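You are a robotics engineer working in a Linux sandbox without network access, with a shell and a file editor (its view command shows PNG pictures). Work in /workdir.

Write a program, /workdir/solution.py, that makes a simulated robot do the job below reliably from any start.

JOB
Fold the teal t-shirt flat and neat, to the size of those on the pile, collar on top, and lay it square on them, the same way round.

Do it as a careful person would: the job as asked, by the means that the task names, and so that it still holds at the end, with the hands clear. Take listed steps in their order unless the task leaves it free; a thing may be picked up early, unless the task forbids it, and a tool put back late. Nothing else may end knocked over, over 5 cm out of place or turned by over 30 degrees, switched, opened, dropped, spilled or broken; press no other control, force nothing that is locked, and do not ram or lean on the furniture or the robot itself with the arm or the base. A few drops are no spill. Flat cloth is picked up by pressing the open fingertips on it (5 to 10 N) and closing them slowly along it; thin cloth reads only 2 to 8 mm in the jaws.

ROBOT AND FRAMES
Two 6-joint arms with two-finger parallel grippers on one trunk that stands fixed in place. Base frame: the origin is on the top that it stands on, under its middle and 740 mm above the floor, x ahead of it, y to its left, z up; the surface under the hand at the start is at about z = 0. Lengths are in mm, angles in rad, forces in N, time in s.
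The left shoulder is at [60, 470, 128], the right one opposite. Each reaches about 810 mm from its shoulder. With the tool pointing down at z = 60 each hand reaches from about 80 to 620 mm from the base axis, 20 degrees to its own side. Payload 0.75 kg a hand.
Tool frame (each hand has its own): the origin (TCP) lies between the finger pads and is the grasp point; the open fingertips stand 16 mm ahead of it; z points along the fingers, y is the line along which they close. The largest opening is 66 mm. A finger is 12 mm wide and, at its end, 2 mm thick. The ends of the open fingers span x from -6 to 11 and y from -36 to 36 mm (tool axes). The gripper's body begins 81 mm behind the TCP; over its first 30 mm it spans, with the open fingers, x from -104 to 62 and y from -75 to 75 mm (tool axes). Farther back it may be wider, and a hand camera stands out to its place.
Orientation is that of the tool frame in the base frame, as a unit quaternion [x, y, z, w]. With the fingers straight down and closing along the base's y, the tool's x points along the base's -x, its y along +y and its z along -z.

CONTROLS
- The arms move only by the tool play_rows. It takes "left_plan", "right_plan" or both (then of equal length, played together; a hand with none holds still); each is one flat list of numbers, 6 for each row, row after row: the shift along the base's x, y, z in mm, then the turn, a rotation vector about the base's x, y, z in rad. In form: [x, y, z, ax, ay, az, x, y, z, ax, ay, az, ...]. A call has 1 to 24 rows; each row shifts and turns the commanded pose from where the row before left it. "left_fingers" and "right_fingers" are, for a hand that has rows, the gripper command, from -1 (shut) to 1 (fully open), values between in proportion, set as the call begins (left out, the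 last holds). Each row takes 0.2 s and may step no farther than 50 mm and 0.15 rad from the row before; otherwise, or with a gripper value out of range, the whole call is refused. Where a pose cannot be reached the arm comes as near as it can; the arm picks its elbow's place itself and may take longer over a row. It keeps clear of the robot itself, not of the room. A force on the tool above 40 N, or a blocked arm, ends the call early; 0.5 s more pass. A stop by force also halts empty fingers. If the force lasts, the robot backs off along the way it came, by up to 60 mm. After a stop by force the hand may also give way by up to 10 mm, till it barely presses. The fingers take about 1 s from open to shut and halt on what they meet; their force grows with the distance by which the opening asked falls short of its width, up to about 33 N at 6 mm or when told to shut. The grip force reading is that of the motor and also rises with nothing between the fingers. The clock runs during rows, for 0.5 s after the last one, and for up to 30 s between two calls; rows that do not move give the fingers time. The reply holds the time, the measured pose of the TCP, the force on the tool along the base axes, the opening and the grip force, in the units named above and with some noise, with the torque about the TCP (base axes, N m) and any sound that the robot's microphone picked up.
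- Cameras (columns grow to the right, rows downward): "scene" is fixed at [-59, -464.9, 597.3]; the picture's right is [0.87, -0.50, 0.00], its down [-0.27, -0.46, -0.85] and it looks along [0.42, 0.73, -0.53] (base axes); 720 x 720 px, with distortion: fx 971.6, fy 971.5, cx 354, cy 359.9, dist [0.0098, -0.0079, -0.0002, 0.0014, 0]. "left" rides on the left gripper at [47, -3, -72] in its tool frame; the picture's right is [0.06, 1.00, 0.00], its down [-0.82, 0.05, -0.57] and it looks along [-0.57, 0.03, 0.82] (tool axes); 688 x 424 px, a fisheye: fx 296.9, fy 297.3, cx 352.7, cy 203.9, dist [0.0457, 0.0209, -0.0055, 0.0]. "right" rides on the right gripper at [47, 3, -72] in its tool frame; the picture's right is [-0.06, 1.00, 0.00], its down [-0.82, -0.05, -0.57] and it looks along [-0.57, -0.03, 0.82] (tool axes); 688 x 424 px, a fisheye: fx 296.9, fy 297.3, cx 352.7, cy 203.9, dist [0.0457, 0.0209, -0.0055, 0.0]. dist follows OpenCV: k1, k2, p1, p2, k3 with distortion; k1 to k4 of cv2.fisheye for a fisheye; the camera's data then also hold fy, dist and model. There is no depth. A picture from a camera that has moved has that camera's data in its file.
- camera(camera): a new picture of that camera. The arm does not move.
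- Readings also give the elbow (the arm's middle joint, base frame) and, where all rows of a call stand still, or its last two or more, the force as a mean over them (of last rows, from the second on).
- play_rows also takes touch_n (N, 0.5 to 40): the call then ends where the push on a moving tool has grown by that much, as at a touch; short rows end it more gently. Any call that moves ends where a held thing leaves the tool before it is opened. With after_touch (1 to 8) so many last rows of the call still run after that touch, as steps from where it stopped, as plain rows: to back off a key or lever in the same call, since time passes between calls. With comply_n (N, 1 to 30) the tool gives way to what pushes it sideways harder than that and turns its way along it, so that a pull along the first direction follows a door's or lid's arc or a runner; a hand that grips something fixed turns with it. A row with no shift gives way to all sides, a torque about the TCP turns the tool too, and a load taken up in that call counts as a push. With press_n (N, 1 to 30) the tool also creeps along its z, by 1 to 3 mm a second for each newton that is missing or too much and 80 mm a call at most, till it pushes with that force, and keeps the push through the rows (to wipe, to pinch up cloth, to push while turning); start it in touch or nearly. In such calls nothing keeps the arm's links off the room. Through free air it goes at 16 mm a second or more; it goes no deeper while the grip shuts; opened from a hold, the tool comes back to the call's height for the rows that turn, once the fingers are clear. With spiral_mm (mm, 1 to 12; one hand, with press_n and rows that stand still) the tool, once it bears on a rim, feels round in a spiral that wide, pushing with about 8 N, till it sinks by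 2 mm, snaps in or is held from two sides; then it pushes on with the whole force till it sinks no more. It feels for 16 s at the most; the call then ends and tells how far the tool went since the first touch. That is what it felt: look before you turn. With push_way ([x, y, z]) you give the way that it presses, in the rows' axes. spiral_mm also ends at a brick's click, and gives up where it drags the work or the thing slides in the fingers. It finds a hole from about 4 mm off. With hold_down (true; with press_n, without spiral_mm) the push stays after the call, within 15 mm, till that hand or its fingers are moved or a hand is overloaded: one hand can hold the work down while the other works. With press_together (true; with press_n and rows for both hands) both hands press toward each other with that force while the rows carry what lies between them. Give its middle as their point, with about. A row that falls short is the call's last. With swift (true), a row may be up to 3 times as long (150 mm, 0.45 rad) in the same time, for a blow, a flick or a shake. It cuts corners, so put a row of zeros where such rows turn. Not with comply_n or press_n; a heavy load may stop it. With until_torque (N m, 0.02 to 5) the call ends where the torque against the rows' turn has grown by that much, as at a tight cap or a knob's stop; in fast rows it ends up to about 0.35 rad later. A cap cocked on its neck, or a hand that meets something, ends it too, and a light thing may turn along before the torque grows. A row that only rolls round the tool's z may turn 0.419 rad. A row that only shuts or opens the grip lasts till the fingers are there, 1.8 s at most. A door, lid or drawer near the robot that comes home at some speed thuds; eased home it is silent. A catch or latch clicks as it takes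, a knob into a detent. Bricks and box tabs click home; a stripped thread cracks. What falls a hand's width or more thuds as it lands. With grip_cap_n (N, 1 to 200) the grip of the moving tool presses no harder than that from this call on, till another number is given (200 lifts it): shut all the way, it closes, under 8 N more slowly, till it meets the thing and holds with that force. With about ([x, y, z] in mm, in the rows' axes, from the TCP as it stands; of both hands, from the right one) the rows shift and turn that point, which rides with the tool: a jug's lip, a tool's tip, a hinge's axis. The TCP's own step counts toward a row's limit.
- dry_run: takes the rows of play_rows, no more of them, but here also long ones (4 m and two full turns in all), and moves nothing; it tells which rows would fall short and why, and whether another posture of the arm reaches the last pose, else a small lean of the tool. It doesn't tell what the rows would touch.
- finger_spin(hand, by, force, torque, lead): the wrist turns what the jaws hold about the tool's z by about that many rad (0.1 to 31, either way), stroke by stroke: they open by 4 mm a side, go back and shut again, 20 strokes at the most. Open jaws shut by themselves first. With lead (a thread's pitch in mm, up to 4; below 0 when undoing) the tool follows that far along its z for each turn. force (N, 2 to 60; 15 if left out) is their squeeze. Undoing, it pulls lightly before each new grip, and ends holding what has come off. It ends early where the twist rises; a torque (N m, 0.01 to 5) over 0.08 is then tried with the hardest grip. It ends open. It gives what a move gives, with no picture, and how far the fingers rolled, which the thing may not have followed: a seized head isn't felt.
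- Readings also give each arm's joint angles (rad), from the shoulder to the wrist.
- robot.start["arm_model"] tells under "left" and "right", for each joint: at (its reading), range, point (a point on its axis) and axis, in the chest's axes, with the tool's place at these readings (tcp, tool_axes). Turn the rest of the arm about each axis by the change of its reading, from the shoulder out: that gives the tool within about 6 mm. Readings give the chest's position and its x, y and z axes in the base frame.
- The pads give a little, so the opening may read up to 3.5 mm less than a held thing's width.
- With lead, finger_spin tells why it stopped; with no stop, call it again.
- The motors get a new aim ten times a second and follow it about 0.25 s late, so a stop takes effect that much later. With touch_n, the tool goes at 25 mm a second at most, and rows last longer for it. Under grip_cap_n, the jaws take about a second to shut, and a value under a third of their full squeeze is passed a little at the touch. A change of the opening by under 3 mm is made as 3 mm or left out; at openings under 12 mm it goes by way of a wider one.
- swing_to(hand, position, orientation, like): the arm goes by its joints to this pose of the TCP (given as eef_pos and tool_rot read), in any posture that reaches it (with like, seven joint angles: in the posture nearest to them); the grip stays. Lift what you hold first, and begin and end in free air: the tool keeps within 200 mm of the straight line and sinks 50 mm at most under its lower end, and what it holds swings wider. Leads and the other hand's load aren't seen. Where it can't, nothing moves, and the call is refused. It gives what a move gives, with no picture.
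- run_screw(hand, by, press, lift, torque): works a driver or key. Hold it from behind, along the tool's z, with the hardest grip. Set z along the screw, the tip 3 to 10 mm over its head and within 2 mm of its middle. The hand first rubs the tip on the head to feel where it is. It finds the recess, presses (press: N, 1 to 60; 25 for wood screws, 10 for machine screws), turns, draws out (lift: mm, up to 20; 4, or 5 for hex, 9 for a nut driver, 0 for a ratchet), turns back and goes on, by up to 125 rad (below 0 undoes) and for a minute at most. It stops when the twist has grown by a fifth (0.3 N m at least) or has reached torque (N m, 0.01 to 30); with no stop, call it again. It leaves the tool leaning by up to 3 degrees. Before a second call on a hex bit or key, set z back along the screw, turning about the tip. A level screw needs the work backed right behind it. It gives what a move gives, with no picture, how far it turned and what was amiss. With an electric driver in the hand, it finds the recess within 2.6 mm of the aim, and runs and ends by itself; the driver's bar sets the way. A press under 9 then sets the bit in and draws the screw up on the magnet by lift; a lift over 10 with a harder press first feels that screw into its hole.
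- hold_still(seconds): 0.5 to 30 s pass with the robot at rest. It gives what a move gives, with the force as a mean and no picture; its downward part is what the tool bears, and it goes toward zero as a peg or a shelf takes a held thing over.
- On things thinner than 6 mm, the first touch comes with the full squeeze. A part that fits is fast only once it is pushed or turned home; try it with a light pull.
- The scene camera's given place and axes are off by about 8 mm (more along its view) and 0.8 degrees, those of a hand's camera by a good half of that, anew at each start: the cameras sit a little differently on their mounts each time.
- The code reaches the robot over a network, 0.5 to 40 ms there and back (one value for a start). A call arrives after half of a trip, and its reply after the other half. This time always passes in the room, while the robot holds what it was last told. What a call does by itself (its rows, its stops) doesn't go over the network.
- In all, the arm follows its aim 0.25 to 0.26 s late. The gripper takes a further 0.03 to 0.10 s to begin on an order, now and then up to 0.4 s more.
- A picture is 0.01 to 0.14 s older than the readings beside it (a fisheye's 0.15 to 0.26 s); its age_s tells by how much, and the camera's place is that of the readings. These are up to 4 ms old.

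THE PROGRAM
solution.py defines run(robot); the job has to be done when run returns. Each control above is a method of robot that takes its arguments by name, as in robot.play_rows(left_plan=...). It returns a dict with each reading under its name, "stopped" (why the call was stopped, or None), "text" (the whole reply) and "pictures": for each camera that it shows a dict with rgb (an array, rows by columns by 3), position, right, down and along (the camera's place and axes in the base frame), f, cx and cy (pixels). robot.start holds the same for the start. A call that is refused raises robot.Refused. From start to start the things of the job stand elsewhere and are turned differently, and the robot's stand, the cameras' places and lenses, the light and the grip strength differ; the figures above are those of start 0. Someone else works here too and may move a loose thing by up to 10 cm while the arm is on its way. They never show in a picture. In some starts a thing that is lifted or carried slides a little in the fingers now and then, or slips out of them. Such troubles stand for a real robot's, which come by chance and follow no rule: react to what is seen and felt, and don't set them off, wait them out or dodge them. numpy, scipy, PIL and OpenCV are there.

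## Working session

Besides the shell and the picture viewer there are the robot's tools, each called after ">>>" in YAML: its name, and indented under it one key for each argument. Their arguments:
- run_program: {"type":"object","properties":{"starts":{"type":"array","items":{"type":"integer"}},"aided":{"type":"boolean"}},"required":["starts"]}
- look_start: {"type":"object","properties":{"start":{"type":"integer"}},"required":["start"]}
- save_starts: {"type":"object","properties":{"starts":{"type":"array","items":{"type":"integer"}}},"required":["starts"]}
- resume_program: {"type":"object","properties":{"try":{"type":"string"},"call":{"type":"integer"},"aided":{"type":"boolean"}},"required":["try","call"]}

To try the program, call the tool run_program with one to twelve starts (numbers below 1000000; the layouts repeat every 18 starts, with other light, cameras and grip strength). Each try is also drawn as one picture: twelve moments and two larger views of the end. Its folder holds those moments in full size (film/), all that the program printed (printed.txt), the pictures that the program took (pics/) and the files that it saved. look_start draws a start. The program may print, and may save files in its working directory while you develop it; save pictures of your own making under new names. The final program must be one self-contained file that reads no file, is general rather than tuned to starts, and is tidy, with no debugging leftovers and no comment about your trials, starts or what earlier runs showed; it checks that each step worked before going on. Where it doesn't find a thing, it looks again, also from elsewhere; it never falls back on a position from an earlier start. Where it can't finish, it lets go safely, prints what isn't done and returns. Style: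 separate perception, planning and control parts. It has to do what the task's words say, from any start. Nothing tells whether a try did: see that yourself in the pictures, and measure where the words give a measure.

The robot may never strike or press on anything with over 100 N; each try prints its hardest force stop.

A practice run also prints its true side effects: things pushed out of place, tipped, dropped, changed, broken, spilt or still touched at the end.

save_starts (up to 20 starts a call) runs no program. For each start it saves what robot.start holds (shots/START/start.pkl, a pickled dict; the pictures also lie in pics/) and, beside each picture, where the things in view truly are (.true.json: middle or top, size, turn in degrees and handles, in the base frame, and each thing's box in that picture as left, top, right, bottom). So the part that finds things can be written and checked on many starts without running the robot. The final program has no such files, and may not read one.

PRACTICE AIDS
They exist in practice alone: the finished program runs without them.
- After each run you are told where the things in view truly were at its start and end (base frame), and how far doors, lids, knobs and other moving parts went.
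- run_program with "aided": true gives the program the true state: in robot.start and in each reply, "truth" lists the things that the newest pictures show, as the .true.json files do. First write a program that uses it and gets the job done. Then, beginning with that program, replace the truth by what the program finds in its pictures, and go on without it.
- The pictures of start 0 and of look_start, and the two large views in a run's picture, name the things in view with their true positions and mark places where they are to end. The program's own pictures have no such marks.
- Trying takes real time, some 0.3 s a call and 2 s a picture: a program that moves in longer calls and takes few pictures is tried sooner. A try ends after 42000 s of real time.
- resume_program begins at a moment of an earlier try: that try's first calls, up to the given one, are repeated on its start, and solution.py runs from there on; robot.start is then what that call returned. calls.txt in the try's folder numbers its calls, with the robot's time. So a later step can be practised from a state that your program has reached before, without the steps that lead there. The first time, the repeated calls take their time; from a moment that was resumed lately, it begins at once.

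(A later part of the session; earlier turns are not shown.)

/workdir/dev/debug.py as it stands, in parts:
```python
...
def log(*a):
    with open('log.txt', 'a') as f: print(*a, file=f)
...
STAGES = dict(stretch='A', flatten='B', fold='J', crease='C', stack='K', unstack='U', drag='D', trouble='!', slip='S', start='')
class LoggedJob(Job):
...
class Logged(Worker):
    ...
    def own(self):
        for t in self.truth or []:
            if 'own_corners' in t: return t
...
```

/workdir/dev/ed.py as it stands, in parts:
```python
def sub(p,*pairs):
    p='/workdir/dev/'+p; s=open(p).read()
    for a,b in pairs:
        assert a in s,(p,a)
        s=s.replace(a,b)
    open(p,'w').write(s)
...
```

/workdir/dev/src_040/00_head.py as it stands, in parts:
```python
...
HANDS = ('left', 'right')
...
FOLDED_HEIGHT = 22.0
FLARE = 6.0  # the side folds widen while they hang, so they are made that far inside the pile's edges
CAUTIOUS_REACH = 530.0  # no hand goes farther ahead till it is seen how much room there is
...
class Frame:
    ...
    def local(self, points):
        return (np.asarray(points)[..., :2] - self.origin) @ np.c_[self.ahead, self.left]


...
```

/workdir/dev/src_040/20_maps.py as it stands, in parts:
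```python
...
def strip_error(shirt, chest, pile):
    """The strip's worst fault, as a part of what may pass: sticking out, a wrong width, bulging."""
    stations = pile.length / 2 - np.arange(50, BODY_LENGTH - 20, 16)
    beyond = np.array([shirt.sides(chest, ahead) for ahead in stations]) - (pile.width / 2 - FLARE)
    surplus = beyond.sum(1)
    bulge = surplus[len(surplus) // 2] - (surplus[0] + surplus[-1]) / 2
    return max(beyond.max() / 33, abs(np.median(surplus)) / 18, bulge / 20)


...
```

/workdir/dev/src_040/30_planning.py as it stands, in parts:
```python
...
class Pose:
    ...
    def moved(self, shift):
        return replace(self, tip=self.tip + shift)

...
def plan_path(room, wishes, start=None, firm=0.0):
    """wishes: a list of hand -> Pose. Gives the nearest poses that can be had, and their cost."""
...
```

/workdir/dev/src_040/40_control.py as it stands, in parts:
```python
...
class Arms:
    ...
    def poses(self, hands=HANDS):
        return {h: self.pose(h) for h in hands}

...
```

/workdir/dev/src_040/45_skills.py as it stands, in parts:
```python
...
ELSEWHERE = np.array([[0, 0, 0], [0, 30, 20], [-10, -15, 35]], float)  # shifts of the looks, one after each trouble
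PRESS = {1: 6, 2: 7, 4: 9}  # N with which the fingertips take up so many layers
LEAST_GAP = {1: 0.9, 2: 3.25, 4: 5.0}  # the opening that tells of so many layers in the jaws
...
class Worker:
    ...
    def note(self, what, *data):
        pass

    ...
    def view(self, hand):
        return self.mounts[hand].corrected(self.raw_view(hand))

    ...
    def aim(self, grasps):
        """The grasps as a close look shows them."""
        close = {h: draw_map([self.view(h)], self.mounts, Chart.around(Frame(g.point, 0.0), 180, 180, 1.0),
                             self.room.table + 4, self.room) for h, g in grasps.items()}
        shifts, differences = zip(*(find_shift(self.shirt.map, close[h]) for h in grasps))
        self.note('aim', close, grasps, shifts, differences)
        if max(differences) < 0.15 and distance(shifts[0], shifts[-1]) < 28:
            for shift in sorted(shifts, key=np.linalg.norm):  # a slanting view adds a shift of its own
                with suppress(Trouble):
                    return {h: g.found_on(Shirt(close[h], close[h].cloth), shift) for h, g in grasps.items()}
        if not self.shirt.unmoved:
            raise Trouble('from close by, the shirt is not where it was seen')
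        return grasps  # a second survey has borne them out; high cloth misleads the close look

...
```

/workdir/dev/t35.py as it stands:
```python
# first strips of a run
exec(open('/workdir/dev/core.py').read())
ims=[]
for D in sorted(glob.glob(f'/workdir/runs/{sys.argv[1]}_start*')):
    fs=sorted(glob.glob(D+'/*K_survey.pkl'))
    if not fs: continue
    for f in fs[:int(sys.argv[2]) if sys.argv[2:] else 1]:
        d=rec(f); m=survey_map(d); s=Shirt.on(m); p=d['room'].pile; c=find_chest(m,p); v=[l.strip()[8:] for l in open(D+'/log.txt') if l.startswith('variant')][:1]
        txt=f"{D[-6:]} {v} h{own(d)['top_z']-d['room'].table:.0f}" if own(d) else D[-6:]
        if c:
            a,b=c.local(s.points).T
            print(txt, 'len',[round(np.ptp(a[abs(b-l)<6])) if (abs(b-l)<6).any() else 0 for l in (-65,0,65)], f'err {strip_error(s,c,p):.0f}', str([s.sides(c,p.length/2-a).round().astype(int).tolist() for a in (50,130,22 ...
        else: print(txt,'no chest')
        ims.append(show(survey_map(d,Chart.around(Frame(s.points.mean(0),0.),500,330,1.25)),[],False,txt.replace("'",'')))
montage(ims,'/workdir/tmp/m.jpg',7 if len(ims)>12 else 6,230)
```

View /workdir/tmp/m.jpg

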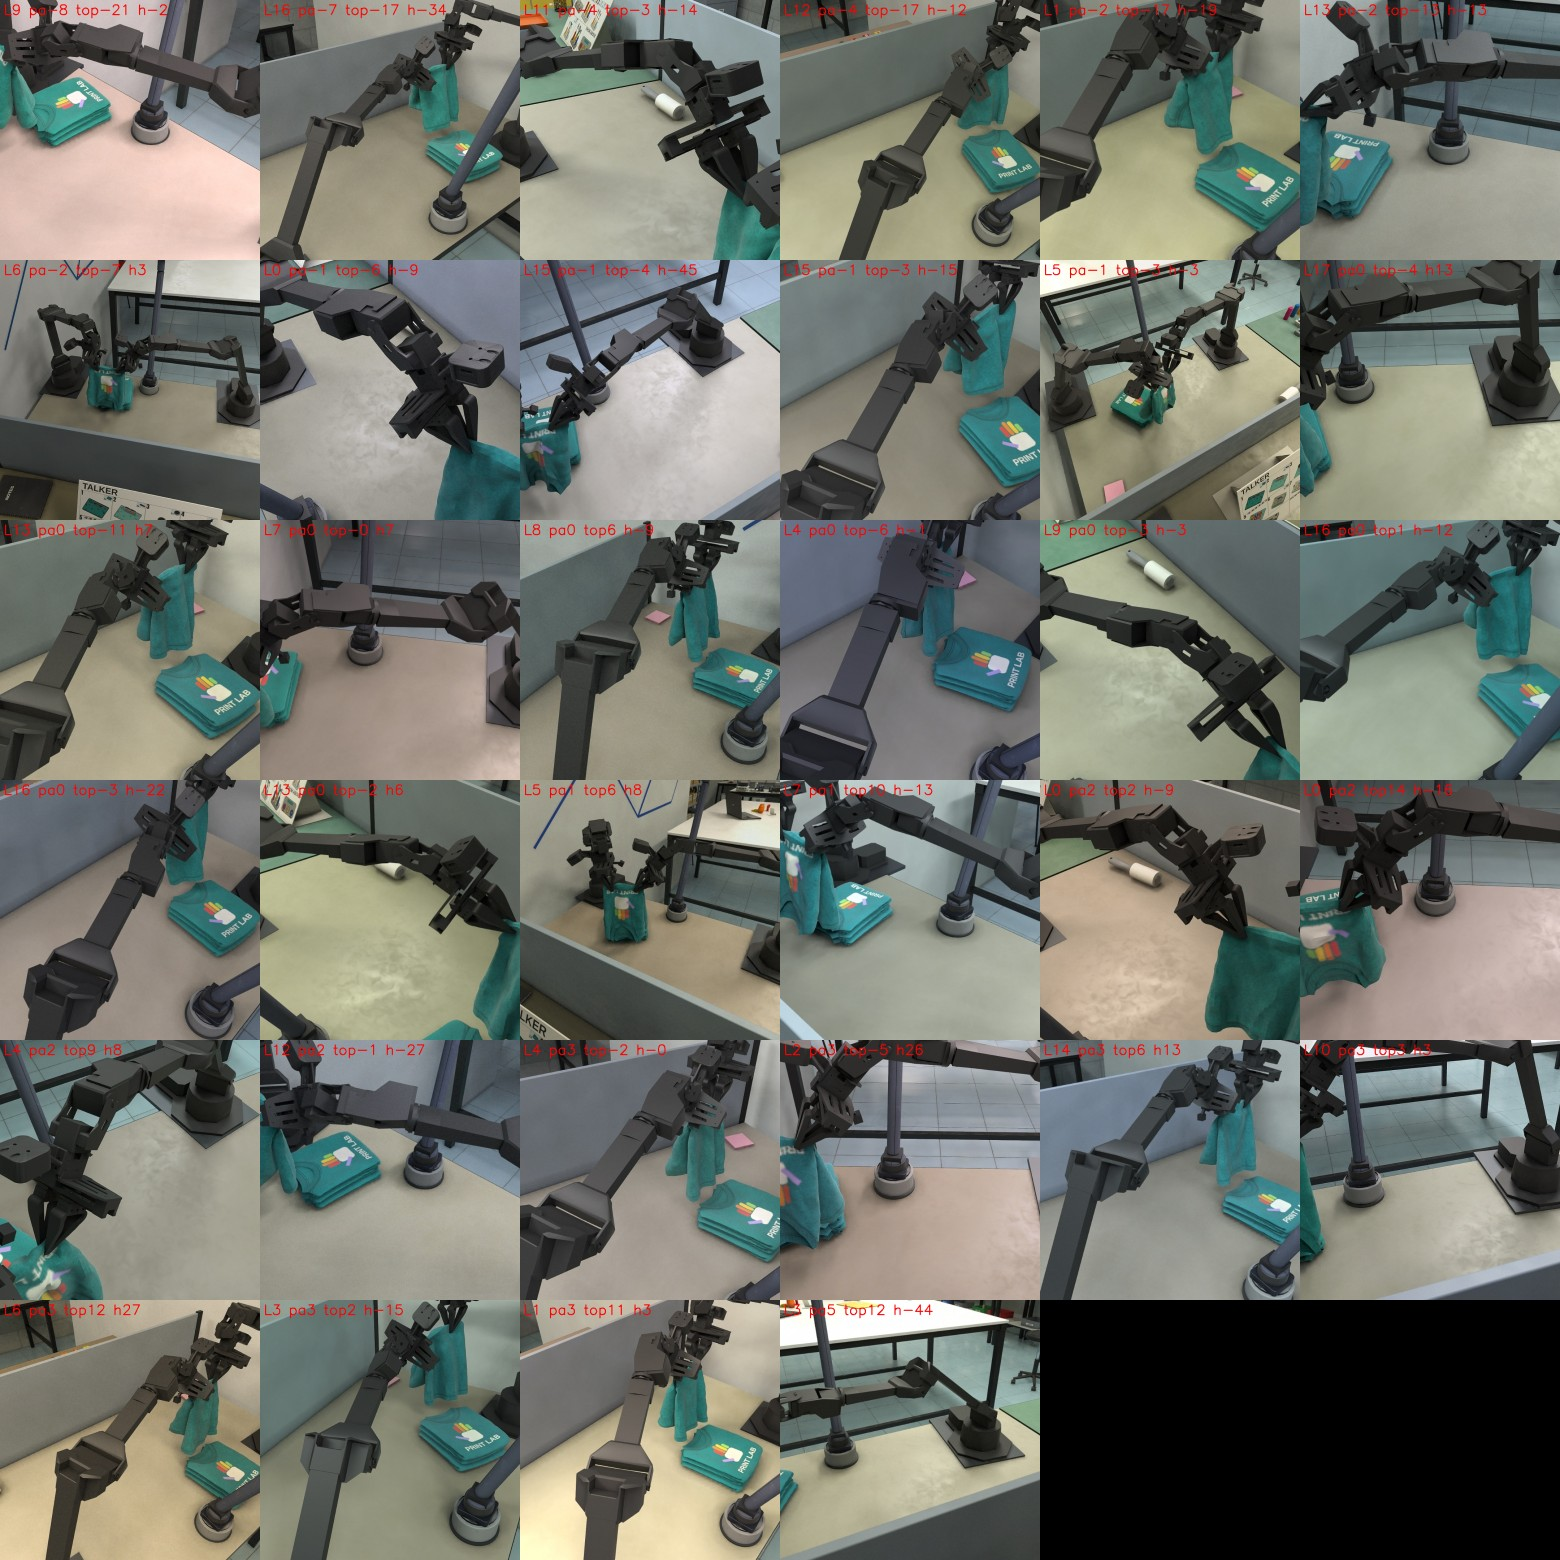

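```bash
cd /workdir/dev; python3 - <<'E'
from ed import *
sub('src/00_head.py',("FLARE = 6.0","FLARE = 8.0"))
sub('src/20_maps.py',("abs(np.median(surplus)) / 18","abs(np.median(surplus)) / 12"))
sub('src/45_skills.py',("""  # a slanting view adds a shift of its own
""","""  # a slanting view adds a shift of its own
                shift = shift * (np.linalg.norm(shift) > LEAST_SHIFT)
"""),("PRESS = {","LEAST_SHIFT = 10.0  # what the cloth seems to have moved by less is an error of the views\nPRESS = {"))
E
cat > e25.py <<'E'
class W25(Logged):
    def peek(self, name):
        views = [self.view(h) for h in HANDS]
        self.note(name, views)
        t, f = self.own(), self.room.pile.frame
        if not t: return 0.0
        log('   peek', name, 'neck', f.local(np.array(t['neck'])), 'own', f.local(np.array(t['own_corners'])).round().tolist())
        return f.local(np.array(t['neck']))[1]
    def carry(self, legs):
        if self.stage != 'K': return super().carry(legs)
        (mid, low), step = legs[5]
        super().carry(legs[:3]); self.peek('hang1')
        super().carry(legs[3:5] + [([mid], step)]); self.peek('mid1')
        super().carry([([low], step)]); off = self.peek('low1')
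        shift = np.r_[-np.clip(off, -15, 15) * self.room.pile.frame.left, 0]; log('   shift', shift)
        super().carry([([mid], 20), legs[4], legs[3], legs[2]]); self.peek('hang2')
        again = [(plan_path(self.room, [{h: p.moved(shift) for h, p in poses.items()} for poses in path], firm=1.0)[0], s) for path, s in legs[2:5]]
        super().carry(again + [([mid], step)]); self.peek('mid2')
        super().carry([([low], step)]); self.peek('low2')
        super().carry(legs[6:])
def run(robot):
    job = LoggedJob(W25(robot))
    job.run()
    print(''.join(STAGES[d] for d in job.history))
E
./build.sh e25.py; cat fake2.py | head -60; python3 fake2.py 9 2>&1 | tail -8; python3 pick.py 0 1 2 3 5 6 7 9 12 13 15 16
```

```text
# rendered kinematic stand-in: python3 fake2.py START [stages]; shirt drawings follow the releases
import pickle, json, numpy as np, sys, os, importlib.util, cv2, math, shutil, time
from scipy.spatial.transform import Rotation as Rot
exec(open('/workdir/dev/lib0.py').read())
TEAL=(62,145,138)
def assets():
    f='/workdir/tmp/assets.pkl'
    if os.path.exists(f): return pickle.load(open(f,'rb'))
    def rect(s,name,z,c,ang):
        files,v,*_=pickle.load(open(f'/workdir/runs/006_start{s}/ba.pkl','rb')); k=[j for j,f in enumerate(files) if f.endswith(name+'.pkl')][0]
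        pic=pickle.load(open(f'/workdir/runs/006_start{s}/c_{name}.pkl','rb'))['pic']; R=Rot.from_rotvec(v[k,:3],degrees=True)
        pic=dict(pic,position=pic['position']+v[k,3:],**{a:R.apply(pic[a]) for a in ('right','down','along')})
        A,B=np.meshgrid(np.arange(-200,200.),np.arange(-200,200.),indexing='ij'); t=math.radians(ang)
        P=np.stack([c[0]+A*math.cos(t)-B*math.sin(t),c[1]+A*math.sin(t)+B*math.cos(t),A*0+z],-1); uv=project(pic,P).astype(np.float32)
        im=cv2.remap(pic['rgb'],uv[...,0],uv[...,1],1); g=im.astype(float); m=((g[...,1]-g[...,0])/(g[...,1]+g[...,0]+15)>.2)
        from scipy import ndimage
        m=ndimage.binary_fill_holes(ndimage.binary_closing(m,iterations=2)); l,_=ndimage.label(m); return im,l==l[200,200]
    pile=rect(5,'right_11',49,(214,-157),37.5); m=np.zeros((400,400),np.uint8)
    cv2.fillPoly(m,[np.array([(200+b,200+a) for a,b in [(-107,-85),(-107,85),(85,90),(107,52),(97,0),(107,-52),(85,-90)]])],1)
    im=pile[0].copy(); im[~pile[1]]=np.median(im[pile[1]],0)
    a=dict(pile=(im,m>0),heap=rect(5,'left_00',10,(225,177),48)); pickle.dump(a,open(f,'wb')); return a
AS=assets()
def drawing(poly,chest=None):
    im=np.zeros((800,800,3),np.uint8); im[:]=np.median(AS['pile'][0][AS['pile'][1]],0); m=np.zeros((800,800),np.uint8)
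    if chest is not None: o=int(chest)+200; im[o+100:o+300,300:500]=AS['pile'][0][100:300,100:300]
    cv2.fillPoly(m,[np.array([(400+b,400+a) for a,b in poly],np.int32)],1); return im,m>0
def sym(half): return half+[(a,-b) for a,b in half[::-1]]
FLAT=sym([(200,0),(210,52),(175,125),(95,240),(15,200),(45,155),(-210,155)])
STRIP=sym([(200,0),(210,52),(190,80),(-210,80)])
SHAPES=dict(A=drawing(sym([(150,225),(100,225),(95,155),(-150,155)])),flat=drawing(FLAT,103),back=drawing(FLAT),strip=drawing(STRIP,103),backstrip=drawing(STRIP),
    side=drawing([(200,0),(210,52),(175,125),(95,240),(15,200),(45,155),(-210,155),(-210,-90),(190,-90),(210,-52)]),
    side2=drawing([(a,-b) for a,b in [(200,0),(210,52),(175,125),(95,240),(15,200),(45,155),(-210,155),(-210,-90),(190,-90),(210,-52)]]),
    packet=AS['pile'],backpacket=drawing(sym([(97,0),(107,52),(85,90),(-107,90)])),heap=AS['heap'])
class Fake:
    class Refused(Exception): pass
    def __init__(s, n, script):
        s.start=pickle.load(open(f'/workdir/shots/{n}/start.pkl','rb')); th={}
        for c in ['scene','left','right']:
            for t in json.load(open(f'/workdir/shots/{n}/pics/000_{c}.true.json'))['things']: th[(t['name'],tuple(t['centre']))]=t
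        s.start['truth']=s.truth=list(th.values()); s.st=dict(s.start,text=''); s.script=list(script); s.log=[]
        t=[t for t in s.truth if 'own_corners' in t][0]; c=np.array(t['own_corners']); d=c[3]-c[2]
        s.shirt=('heap',t['centre'][:2],math.degrees(math.atan2(d[1],d[0]))-90,4)
        p=max([t for t in s.truth if 'folded' in t['name']],key=lambda t:t['top_z']); c=np.array(p['corners'])[:,:2]; c=c[np.argsort(c[:,0])]; d=c[2]+c[3]-c[0]-c[1]
        s.pile=('pile',p['centre'][:2],math.degrees(math.atan2(d[1],d[0])),56)
        s.cam={}; s.shut=False; rng=np.random.default_rng(0)
        s.table=np.clip(np.array([190,180,160])+cv2.GaussianBlur(rng.normal(0,40,(900,900)),(0,0),3)[...,None],0,255).astype(np.uint8); s.table[(WALL+400)//2:]=(100,112,130)
        for h in HANDS:
            p=s.start['pictures'][h]; R=Rot.from_quat(s.st[h+'_tool_rot']); r,c=np.indices((424,688)); x=(c-p['cx'])/p['f']; y=(r-p['cy'])/p['fy']; rr=np.hypot(x,y)+1e-9
            T=np.linspace(0,1.5,500); th=np.interp(rr,T*np.polyval(np.r_[p['dist'][::-1],1],T**2),T)
            ray=np.stack([np.sin(th)*x/rr,np.sin(th)*y/rr,np.cos(th)],-1); ax=R.inv().apply(np.array([p[k] for k in ('right','down','along')]))
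            m=(np.hypot(c-352,r-204)>345).astype(np.uint8)
            for o in (-1,1):
                uv=project(p,np.array(s.st[h+'_eef_pos'])+R.apply([6,33.5*o,16])); cv2.fillPoly(m,[(np.array([[0,0],[-4,28],[55,300],[400,300],[400,60],[145,56]])*[o,1]+uv).astype(np.int32)],1)
            s.cam[h]=(R.inv().apply(p['position']-np.array(s.st[h+'_eef_pos'])),ax,ray@ax,m>0,p)
    def tips(s): return {h:np.array(s.st[h+'_eef_pos'])+Rot.from_quat(s.st[h+'_tool_rot']).apply([0,0,16]) for h in HANDS}
    def play_rows(s, **k):
        s.st=dict(s.st); n=0; hs=[h for h in HANDS if h+'_plan' in k]
        for h in HANDS:
            if h in hs:
                r=np.reshape(k[h+'_plan'],(-1,6)); n=len(r); assert 0<n<=24
Done.
ABJCK
9 t 355.5 cpu 44
[377370, 238771, 300188, 456501, 199103, 382200, 701449, 861921, 489180, 109255, 619809, 842290]
```

>>> run_program:
  starts: [377370,238771,300188,456501,199103,382200,701449,861921,489180,109255,619809,842290]
  aided: true

```text
start 377370: the program ran to its end; ended at 425 s after 238 calls; force stops 0; side effects: none; picture: runs/041_start377370/film.png
truly, at the start (base frame, mm): teal t-shirt middle [312.0, 22.0, 24.0], its own corners (two of the hem, then the upper outer ends) [[281.0, 36.0, 1.0], [272.0, 12.0, 1.0], [329.0, -67.0, 1.0], [214.0, 90.0, 1.0]], the middle of its top edge [322.0, 68.0, 1.0], 25% lying open; folded teal t-shirt middle [137.0, -228.0, 49.0]; folded teal t-shirt middle [143.0, -226.0, 29.0]; folded teal t-shirt middle [135.0, -223.0, 9.0]; lint roller middle [503.0, 508.0, 25.0], turned -78.0 degrees
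truly, at the end (base frame, mm): teal t-shirt middle [125.0, -234.0, 61.0], its own corners (two of the hem, then the upper outer ends) [[211.0, -157.0, 62.0], [228.0, -234.0, 62.0], [143.0, -192.0, 58.0], [178.0, -283.0, 60.0]], the middle of its top edge [231.0, -194.0, 60.0], 25% lying open; folded teal t-shirt middle [131.0, -231.0, 41.0]; folded teal t-shirt middle [140.0, -228.0, 25.0]; folded teal t-shirt middle [133.0, -224.0, 8.0]; lint roller middle [503.0, 508.0, 25.0], turned -78.0 degrees; sticky notes middle [565.0, -501.0, 5.0], turned -95.0 degrees
Done.
ABJCK

start 238771: the program ran to its end; ended at 415 s after 237 calls; force stops 0; side effects: none; picture: runs/041_start238771/film.png
truly, at the start (base frame, mm): teal t-shirt middle [338.0, 93.0, 20.0], its own corners (two of the hem, then the upper outer ends) [[315.0, 118.0, -3.0], [298.0, 100.0, -3.0], [320.0, 5.0, -4.0], [275.0, 194.0, -4.0]], the middle of its top edge [366.0, 133.0, -3.0], 25% lying open; folded teal t-shirt middle [158.0, -179.0, 44.0]; folded teal t-shirt middle [164.0, -180.0, 24.0]; folded teal t-shirt middle [157.0, -175.0, 5.0]
truly, at the end (base frame, mm): teal t-shirt middle [141.0, -179.0, 55.0], its own corners (two of the hem, then the upper outer ends) [[248.0, -127.0, 62.0], [252.0, -234.0, 55.0], [146.0, -116.0, 66.0], [186.0, -205.0, 51.0]], the middle of its top edge [248.0, -170.0, 58.0], 26% lying open; folded teal t-shirt middle [153.0, -180.0, 37.0]; folded teal t-shirt middle [162.0, -180.0, 21.0]; folded teal t-shirt middle [156.0, -175.0, 4.0]; sticky notes middle [489.0, -498.0, 0.0], turned -103.0 degrees; lint roller middle [554.0, 510.0, 21.0], turned -86.0 degrees
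Done.
ABJCK

start 300188: the program ran to its end; ended at 421 s after 237 calls; force stops 0; side effects: none; picture: runs/041_start300188/film.png
truly, at the start (base frame, mm): teal t-shirt middle [220.0, 99.0, 19.0], its own corners (two of the hem, then the upper outer ends) [[187.0, 108.0, -5.0], [182.0, 83.0, -5.0], [250.0, 14.0, -5.0], [113.0, 152.0, -5.0]], the middle of its top edge [223.0, 147.0, -5.0], 25% lying open; folded teal t-shirt middle [119.0, -206.0, 43.0]; folded teal t-shirt middle [125.0, -204.0, 23.0]; folded teal t-shirt middle [117.0, -201.0, 3.0]
truly, at the end (base frame, mm): teal t-shirt middle [103.0, -206.0, 54.0], its own corners (two of the hem, then the upper outer ends) [[188.0, -123.0, 54.0], [203.0, -193.0, 59.0], [124.0, -154.0, 54.0], [145.0, -235.0, 49.0]], the middle of its top edge [202.0, -154.0, 54.0], 24% lying open; folded teal t-shirt middle [112.0, -207.0, 35.0]; folded teal t-shirt middle [122.0, -205.0, 19.0]; folded teal t-shirt middle [115.0, -202.0, 2.0]; lint roller middle [466.0, 535.0, 19.0], turned -76.0 degrees; sticky notes middle [567.0, -470.0, -1.0], turned -93.0 degrees
Done.
ABJCK

start 456501: the program ran to its end; ended at 415 s after 238 calls; force stops 0; side effects: none; picture: runs/041_start456501/film.png
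truly, at the start (base frame, mm): teal t-shirt middle [220.0, 105.0, 19.0], its own corners (two of the hem, then the upper outer ends) [[186.0, 105.0, -4.0], [188.0, 80.0, -4.0], [274.0, 33.0, -5.0], [102.0, 125.0, -5.0]], the middle of its top edge [209.0, 152.0, -4.0], 25% lying open; folded teal t-shirt middle [153.0, -257.0, 43.0]; folded teal t-shirt middle [159.0, -260.0, 23.0]; folded teal t-shirt middle [155.0, -252.0, 4.0]; lint roller middle [439.0, 562.0, 20.0], turned -75.0 degrees
truly, at the end (base frame, mm): teal t-shirt middle [141.0, -248.0, 56.0], its own corners (two of the hem, then the upper outer ends) [[231.0, -274.0, 55.0], [215.0, -293.0, 56.0], [196.0, -210.0, 58.0], [163.0, -310.0, 61.0]], the middle of its top edge [237.0, -312.0, 54.0], 26% lying open; folded teal t-shirt middle [146.0, -254.0, 36.0]; folded teal t-shirt middle [155.0, -259.0, 19.0]; folded teal t-shirt middle [153.0, -252.0, 2.0]; lint roller middle [439.0, 562.0, 20.0], turned -75.0 degrees; sticky notes middle [560.0, -441.0, -1.0], turned -92.0 degrees
Not done: the shirt is on the pile, but 27 mm off.
ABJCK

start 199103: the program ran to its end; ended at 421 s after 244 calls; force stops 0; side effects: none; picture: runs/041_start199103/film.png
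truly, at the start (base frame, mm): teal t-shirt middle [225.0, 177.0, 17.0], its own corners (two of the hem, then the upper outer ends) [[192.0, 184.0, -6.0], [188.0, 159.0, -6.0], [261.0, 93.0, -7.0], [116.0, 224.0, -7.0]], the middle of its top edge [226.0, 224.0, -7.0], 25% lying open; folded teal t-shirt middle [213.0, -156.0, 41.0]; folded teal t-shirt middle [218.0, -153.0, 21.0]; folded teal t-shirt middle [210.0, -152.0, 2.0]; lint roller middle [471.0, 633.0, 18.0], turned -77.0 degrees
truly, at the end (base frame, mm): teal t-shirt middle [203.0, -161.0, 53.0], its own corners (two of the hem, then the upper outer ends) [[257.0, -70.0, 57.0], [304.0, -117.0, 50.0], [200.0, -109.0, 61.0], [232.0, -111.0, 49.0]], the middle of its top edge [299.0, -104.0, 50.0], 25% lying open; folded teal t-shirt middle [211.0, -157.0, 34.0]; folded teal t-shirt middle [218.0, -154.0, 18.0]; folded teal t-shirt middle [210.0, -152.0, 1.0]; sticky notes middle [551.0, -374.0, -3.0], turned -94.0 degrees
Done.
ABJCK

start 382200: the program ran to its end; ended at 475 s after 260 calls; force stops 0; side effects: none; picture: runs/041_start382200/film.png
truly, at the start (base frame, mm): teal t-shirt middle [305.0, 108.0, 24.0], its own corners (two of the hem, then the upper outer ends) [[279.0, 130.0, 1.0], [264.0, 110.0, 1.0], [297.0, 18.0, 0.0], [230.0, 201.0, 0.0]], the middle of its top edge [327.0, 150.0, 1.0], 25% lying open; sticky notes middle [507.0, -427.0, 4.0], turned -98.0 degrees; lint roller middle [494.0, 583.0, 25.0], turned -81.0 degrees; notebook middle [727.0, -374.0, 6.0], turned -174.0 degrees; folded teal t-shirt middle [103.0, -166.0, 48.0]
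truly, at the end (base frame, mm): teal t-shirt middle [90.0, -161.0, 60.0], its own corners (two of the hem, then the upper outer ends) [[167.0, -125.0, 58.0], [182.0, -200.0, 62.0], [141.0, -112.0, 73.0], [150.0, -154.0, 62.0]], the middle of its top edge [196.0, -160.0, 59.0], 25% lying open; folded teal t-shirt middle [98.0, -166.0, 41.0]; folded teal t-shirt middle [107.0, -166.0, 25.0]; folded teal t-shirt middle [101.0, -161.0, 8.0]; sticky notes middle [507.0, -427.0, 4.0], turned -98.0 degrees; lint roller middle [494.0, 583.0, 25.0], turned -81.0 degrees
Done.
ABJJCK

start 701449: the program ran to its end; ended at 426 s after 239 calls; force stops 0; side effects: none; picture: runs/041_start701449/film.png
truly, at the start (base frame, mm): teal t-shirt middle [219.0, 73.0, 22.0], its own corners (two of the hem, then the upper outer ends) [[196.0, 98.0, -2.0], [179.0, 79.0, -2.0], [201.0, -16.0, -2.0], [156.0, 173.0, -2.0]], the middle of its top edge [247.0, 112.0, -2.0], 25% lying open; folded teal t-shirt middle [202.0, -238.0, 46.0]; folded teal t-shirt middle [208.0, -238.0, 26.0]; folded teal t-shirt middle [201.0, -233.0, 6.0]
truly, at the end (base frame, mm): teal t-shirt middle [193.0, -227.0, 57.0], its own corners (two of the hem, then the upper outer ends) [[285.0, -198.0, 56.0], [294.0, -226.0, 57.0], [208.0, -168.0, 58.0], [229.0, -205.0, 54.0]], the middle of its top edge [299.0, -213.0, 59.0], 25% lying open; folded teal t-shirt middle [200.0, -238.0, 39.0]; folded teal t-shirt middle [207.0, -238.0, 23.0]; folded teal t-shirt middle [201.0, -233.0, 5.0]; lint roller middle [472.0, 559.0, 22.0], turned -78.0 degrees; sticky notes middle [534.0, -449.0, 2.0], turned -95.0 degrees
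Done.
ABJCK

start 861921: the program ran to its end; ended at 422 s after 238 calls; force stops 0; side effects: lab tee is still touched; picture: runs/041_start861921/film.png
truly, at the start (base frame, mm): teal t-shirt middle [335.0, 42.0, 25.0], its own corners (two of the hem, then the upper outer ends) [[303.0, 54.0, 1.0], [296.0, 30.0, 1.0], [359.0, -45.0, 1.0], [233.0, 103.0, 1.0]], the middle of its top edge [342.0, 89.0, 1.0], 25% lying open; folded teal t-shirt middle [85.0, -235.0, 49.0]; folded teal t-shirt middle [91.0, -238.0, 29.0]; folded teal t-shirt middle [87.0, -231.0, 9.0]
truly, at the end (base frame, mm): teal t-shirt middle [75.0, -231.0, 61.0], its own corners (two of the hem, then the upper outer ends) [[158.0, -242.0, 68.0], [118.0, -368.0, 59.0], [134.0, -197.0, 62.0], [99.0, -269.0, 61.0]], the middle of its top edge [182.0, -265.0, 60.0], 28% lying open; folded teal t-shirt middle [83.0, -235.0, 43.0]; folded teal t-shirt middle [90.0, -238.0, 26.0]; folded teal t-shirt middle [86.0, -231.0, 9.0]; sticky notes middle [442.0, -509.0, 5.0], turned -108.0 degrees
Not done: the shirt is on the pile, but 26 mm off.
ABJCK

start 489180: the program ran to its end; ended at 419 s after 239 calls; force stops 0; side effects: none; picture: runs/041_start489180/film.png
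truly, at the start (base frame, mm): teal t-shirt middle [327.0, 69.0, 19.0], its own corners (two of the hem, then the upper outer ends) [[304.0, 94.0, -4.0], [287.0, 75.0, -4.0], [311.0, -20.0, -5.0], [261.0, 168.0, -5.0]], the middle of its top edge [354.0, 109.0, -4.0], 25% lying open; folded teal t-shirt middle [131.0, -211.0, 43.0]; folded teal t-shirt middle [136.0, -214.0, 23.0]; folded teal t-shirt middle [132.0, -207.0, 4.0]; lint roller middle [582.0, 495.0, 20.0], turned -91.0 degrees
truly, at the end (base frame, mm): teal t-shirt middle [125.0, -204.0, 55.0], its own corners (two of the hem, then the upper outer ends) [[238.0, -209.0, 53.0], [202.0, -262.0, 54.0], [182.0, -176.0, 59.0], [154.0, -255.0, 53.0]], the middle of its top edge [225.0, -244.0, 53.0], 24% lying open; folded teal t-shirt middle [129.0, -210.0, 37.0]; folded teal t-shirt middle [135.0, -214.0, 20.0]; folded teal t-shirt middle [132.0, -207.0, 3.0]; sticky notes middle [418.0, -502.0, -1.0], turned -108.0 degrees; lint roller middle [582.0, 495.0, 20.0], turned -91.0 degrees
Done.
ABJCK

start 109255: the program ran to its end; ended at 421 s after 240 calls; force stops 0; side effects: none; picture: runs/041_start109255/film.png
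truly, at the start (base frame, mm): teal t-shirt middle [286.0, -5.0, 24.0], its own corners (two of the hem, then the upper outer ends) [[261.0, 18.0, 1.0], [245.0, -2.0, 1.0], [275.0, -95.0, 0.0], [215.0, 90.0, 0.0]], the middle of its top edge [310.0, 36.0, 1.0], 25% lying open; folded teal t-shirt middle [135.0, -244.0, 48.0]; folded teal t-shirt middle [141.0, -246.0, 28.0]; folded teal t-shirt middle [136.0, -239.0, 9.0]; lint roller middle [591.0, 396.0, 25.0], turned -93.0 degrees
truly, at the end (base frame, mm): teal t-shirt middle [125.0, -240.0, 61.0], its own corners (two of the hem, then the upper outer ends) [[237.0, -245.0, 64.0], [210.0, -314.0, 60.0], [168.0, -193.0, 64.0], [166.0, -266.0, 59.0]], the middle of its top edge [234.0, -265.0, 65.0], 26% lying open; folded teal t-shirt middle [133.0, -243.0, 43.0]; folded teal t-shirt middle [140.0, -246.0, 26.0]; folded teal t-shirt middle [136.0, -239.0, 8.0]; sticky notes middle [394.0, -594.0, 4.0], turned -110.0 degrees
Done.
ABJCK

start 619809: the program ran to its end; ended at 426 s after 239 calls; force stops 0; side effects: none; picture: runs/041_start619809/film.png
truly, at the start (base frame, mm): teal t-shirt middle [342.0, 35.0, 22.0], its own corners (two of the hem, then the upper outer ends) [[313.0, 53.0, -1.0], [302.0, 30.0, -1.0], [350.0, -55.0, -2.0], [253.0, 114.0, -2.0]], the middle of its top edge [358.0, 80.0, -1.0], 25% lying open; folded teal t-shirt middle [95.0, -226.0, 46.0]; folded teal t-shirt middle [100.0, -229.0, 26.0]; folded teal t-shirt middle [97.0, -221.0, 7.0]; lint roller middle [570.0, 469.0, 23.0], turned -87.0 degrees
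truly, at the end (base frame, mm): teal t-shirt middle [89.0, -218.0, 59.0], its own corners (two of the hem, then the upper outer ends) [[194.0, -228.0, 57.0], [153.0, -312.0, 56.0], [145.0, -190.0, 63.0], [144.0, -218.0, 52.0]], the middle of its top edge [188.0, -264.0, 58.0], 25% lying open; folded teal t-shirt middle [92.0, -225.0, 40.0]; folded teal t-shirt middle [99.0, -228.0, 23.0]; folded teal t-shirt middle [96.0, -221.0, 6.0]; sticky notes middle [475.0, -536.0, 2.0], turned -104.0 degrees
Done.
ABJCK

start 842290: the program ran to its end; ended at 399 s after 235 calls; force stops 0; side effects: none; picture: runs/041_start842290/film.png
truly, at the start (base frame, mm): teal t-shirt middle [266.0, 68.0, 23.0], its own corners (two of the hem, then the upper outer ends) [[236.0, 85.0, -1.0], [225.0, 62.0, -1.0], [275.0, -22.0, -1.0], [175.0, 145.0, -1.0]], the middle of its top edge [280.0, 113.0, -1.0], 25% lying open; folded teal t-shirt middle [154.0, -261.0, 47.0]; folded teal t-shirt middle [160.0, -263.0, 27.0]; folded teal t-shirt middle [154.0, -257.0, 7.0]; lint roller middle [551.0, 468.0, 24.0], turned -86.0 degrees
truly, at the end (base frame, mm): teal t-shirt middle [144.0, -258.0, 59.0], its own corners (two of the hem, then the upper outer ends) [[238.0, -270.0, 59.0], [232.0, -328.0, 58.0], [196.0, -216.0, 64.0], [191.0, -248.0, 54.0]], the middle of its top edge [252.0, -266.0, 54.0], 25% lying open; folded teal t-shirt middle [151.0, -260.0, 40.0]; folded teal t-shirt middle [159.0, -263.0, 24.0]; folded teal t-shirt middle [154.0, -257.0, 7.0]
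Done.
ABJCK
```

```bash
cd /workdir/dev; cp clean_040.py ../solution.py; python3 - <<'E'
import glob,re,numpy as np
for D in sorted(glob.glob('/workdir/runs/041_start*')):
    s=int(D[-6:]); o=f'{s} L{s%18:<2}'
    for l in open(D+'/log.txt'):
        if 'peek' in l:
            v=np.array(re.findall(r'-?\d+\.\d*',l),float); n=l.split()[1]
            if 'mid' not in n: o+=f' | {n} n{v[0]:4.0f}{v[1]:4.0f} h{v[3]:4.0f}{v[5]:5.0f}'
    print(o)
E
python3 t35.py 041 | cut -c1-130; grep -h strip_error ../runs/041_start382200/log.txt; python3 t27.py 041 | cut -c1-150
```

```text
109255 L13 | hang1 n 211   8 h  13  -16 | low1 n 122   8 h  18  -38 | hang2 n 189   5 h  17  -18 | low2 n 122  -1 h  21  -49
199103 L5  | hang1 n 185 -23 h  17  -27 | low1 n 121 -24 h  14  -33 | hang2 n 181 -20 h  18  -30 | low2 n 128 -19 h  34  -31
238771 L1  | hang1 n 181  -0 h  37  -43 | low1 n 114   2 h  46  -63 | hang2 n 178   3 h  41  -48 | low2 n 117   1 h  43  -63
300188 L2  | hang1 n 176   4 h  52  -14 | low1 n 118  28 h  60  -11 | hang2 n 169   6 h  51  -11 | low2 n 117  10 h  44  -23
377370 L0  | hang1 n 167  -2 h  43  -13 | low1 n 115   1 h  46  -26 | hang2 n 166  11 h  53   -7 | low2 n 115   4 h  46  -33
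382200 L6  | hang1 n 166 -17 h  42  -45 | low1 n 119 -18 h  41  -53 | hang2 n 160 -10 h  34  -44 | low2 n 120  -3 h  41  -42
456501 L3  | hang1 n 159  -9 h  -2   -4 | low1 n 119 -21 h  -1  -25 | hang2 n 160 -14 h   2   -6 | low2 n 118 -12 h  12   -8
489180 L12 | hang1 n 170  14 h  23    5 | low1 n 121   9 h  44   -9 | hang2 n 158  20 h  25   19 | low2 n 120   4 h  37  -19
619809 L15 | hang1 n 171  14 h  32  -35 | low1 n 124  -2 h  25  -56 | hang2 n 168  13 h  34  -26 | low2 n 124   0 h  39  -50
701449 L7  | hang1 n 213   1 h   1  -13 | low1 n 117  -7 h   6  -26 | hang2 n 178  -4 h  -1  -16 | low2 n 110  -6 h  14   -7
842290 L16 | hang1 n 182  -1 h  -2  -26 | low1 n 120  10 h   9  -53 | hang2 n 170  22 h  13  -20 | low2 n 113   3 h   0  -52
861921 L9  | hang1 n 183   8 h  10  -66 | low1 n 126   6 h  18 -108 | hang2 n 180  11 h  16  -86 | low2 n 126  -2 h  12 -115
109255 [] h22 len [426, 423, 433] err 0 [[79,74],[86,77],[91,75],[94,70],[93,70]]
199103 [] h26 len [415, 422, 433] err 1 [[83,67],[92,67],[98,62],[101,61],[101,62]]
238771 [] h25 len [424, 417, 427] err 1 [[87,70],[92,69],[98,69],[100,73],[98,72]]
300188 [] h25 len [323, 424, 402] err 1 [[64,84],[74,109],[83,69],[92,60],[100,56]]
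377370 [] h29 len [427, 424, 430] err 0 [[82,77],[86,80],[90,74],[92,70],[92,67]]
382200 [] h20 len [418, 411, 415] err 0 [[89,67],[92,69],[93,68],[89,69],[79,74]]
456501 [] h22 len [433, 429, 439] err 1 [[90,75],[92,77],[96,77],[90,76],[88,73]]
489180 [] h27 len [415, 424, 390] err 1 [[66,70],[78,73],[83,67],[88,65],[88,63]]
619809 [] h25 len [424, 420, 432] err 0 [[79,70],[86,70],[89,66],[87,67],[86,71]]
701449 [] h26 len [424, 423, 433] err 0 [[86,77],[87,77],[88,77],[87,77],[81,80]]
842290 [] h26 len [420, 422, 415] err 0 [[67,77],[82,84],[84,76],[84,79],[80,83]]
861921 [] h24 len [424, 423, 439] err 0 [[82,69],[87,76],[88,75],[85,76],[83,80]]
    strip_error 13.14
    strip_error 1.29
    strip_error 0.44
    strip_error 0.41
109255 L13 h[17 29 42] sd 8.5 print [ 0 -9] -1 err 13 thick 37 neck [101, -1] hem [[98, 18], [86, -53]] sl [[20, 52], [32, -18]]
199103 L5 h[24 33 47] sd 7.6 print [  1 -17] -2 err 21 thick 42 neck [103, -11] hem [[91, 39], [101, -27]] sl [[22, 46], [43, 23]]
238771 L1 h[18 30 40] sd 6.1 print [-1 -6] 0 err 10 thick 32 neck [90, 2] hem [[95, 42], [88, -62]] sl [[-5, 63], [25, -30]]
300188 L2 h[20 35 42] sd 7.8 print [0 7] 3 err 13 thick 35 neck [93, 13] hem [[98, 48], [87, -22]] sl [[28, 42], [18, -37]]
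377370 L0 h[22 34 42] sd 6.8 print [-1 -7] 0 err 8 thick 38 neck [92, 0] hem [[87, 44], [78, -36]] sl [[16, 37], [12, -62]]
382200 L6 h[17 29 40] sd 7.8 print [ 2 -8] -2 err 12 thick 41 neck [97, 0] hem [[73, 38], [79, -39]] sl [[46, 50], [53, 8]]
456501 L3 h[23 36 46] sd 8.0 print [  0 -17] -6 err 28 thick 37 neck [90, -20] hem [[76, 10], [66, -14]] sl [[17, 56], [27, -48]]
489180 L12 h[18 32 44] sd 8.1 print [ 2 -5] -2 err 10 thick 39 neck [97, 0] hem [[98, 37], [83, -23]] sl [[37, 47], [36, -36]]
619809 L15 h[18 30 46] sd 8.6 print [  2 -14] -4 err 21 thick 38 neck [100, -7] hem [[90, 33], [82, -57]] sl [[33, 47], [42, 23]]
701449 L7 h[20 32 44] sd 8.0 print [5 1] -2 err 8 thick 39 neck [89, -3] hem [[80, 15], [85, -13]] sl [[15, 61], [28, 22]]
842290 L16 h[21 32 47] sd 8.7 print [0 0] -2 err 8 thick 39 neck [91, 3] hem [[75, -1], [80, -54]] sl [[31, 42], [30, 15]]
861921 L9 h[14 34 46] sd 11.1 print [-3 -7] -3 err 27 thick 38 neck [99, -1] hem [[75, 10], [74, -117]] sl [[35, 47], [24, -28]]
```

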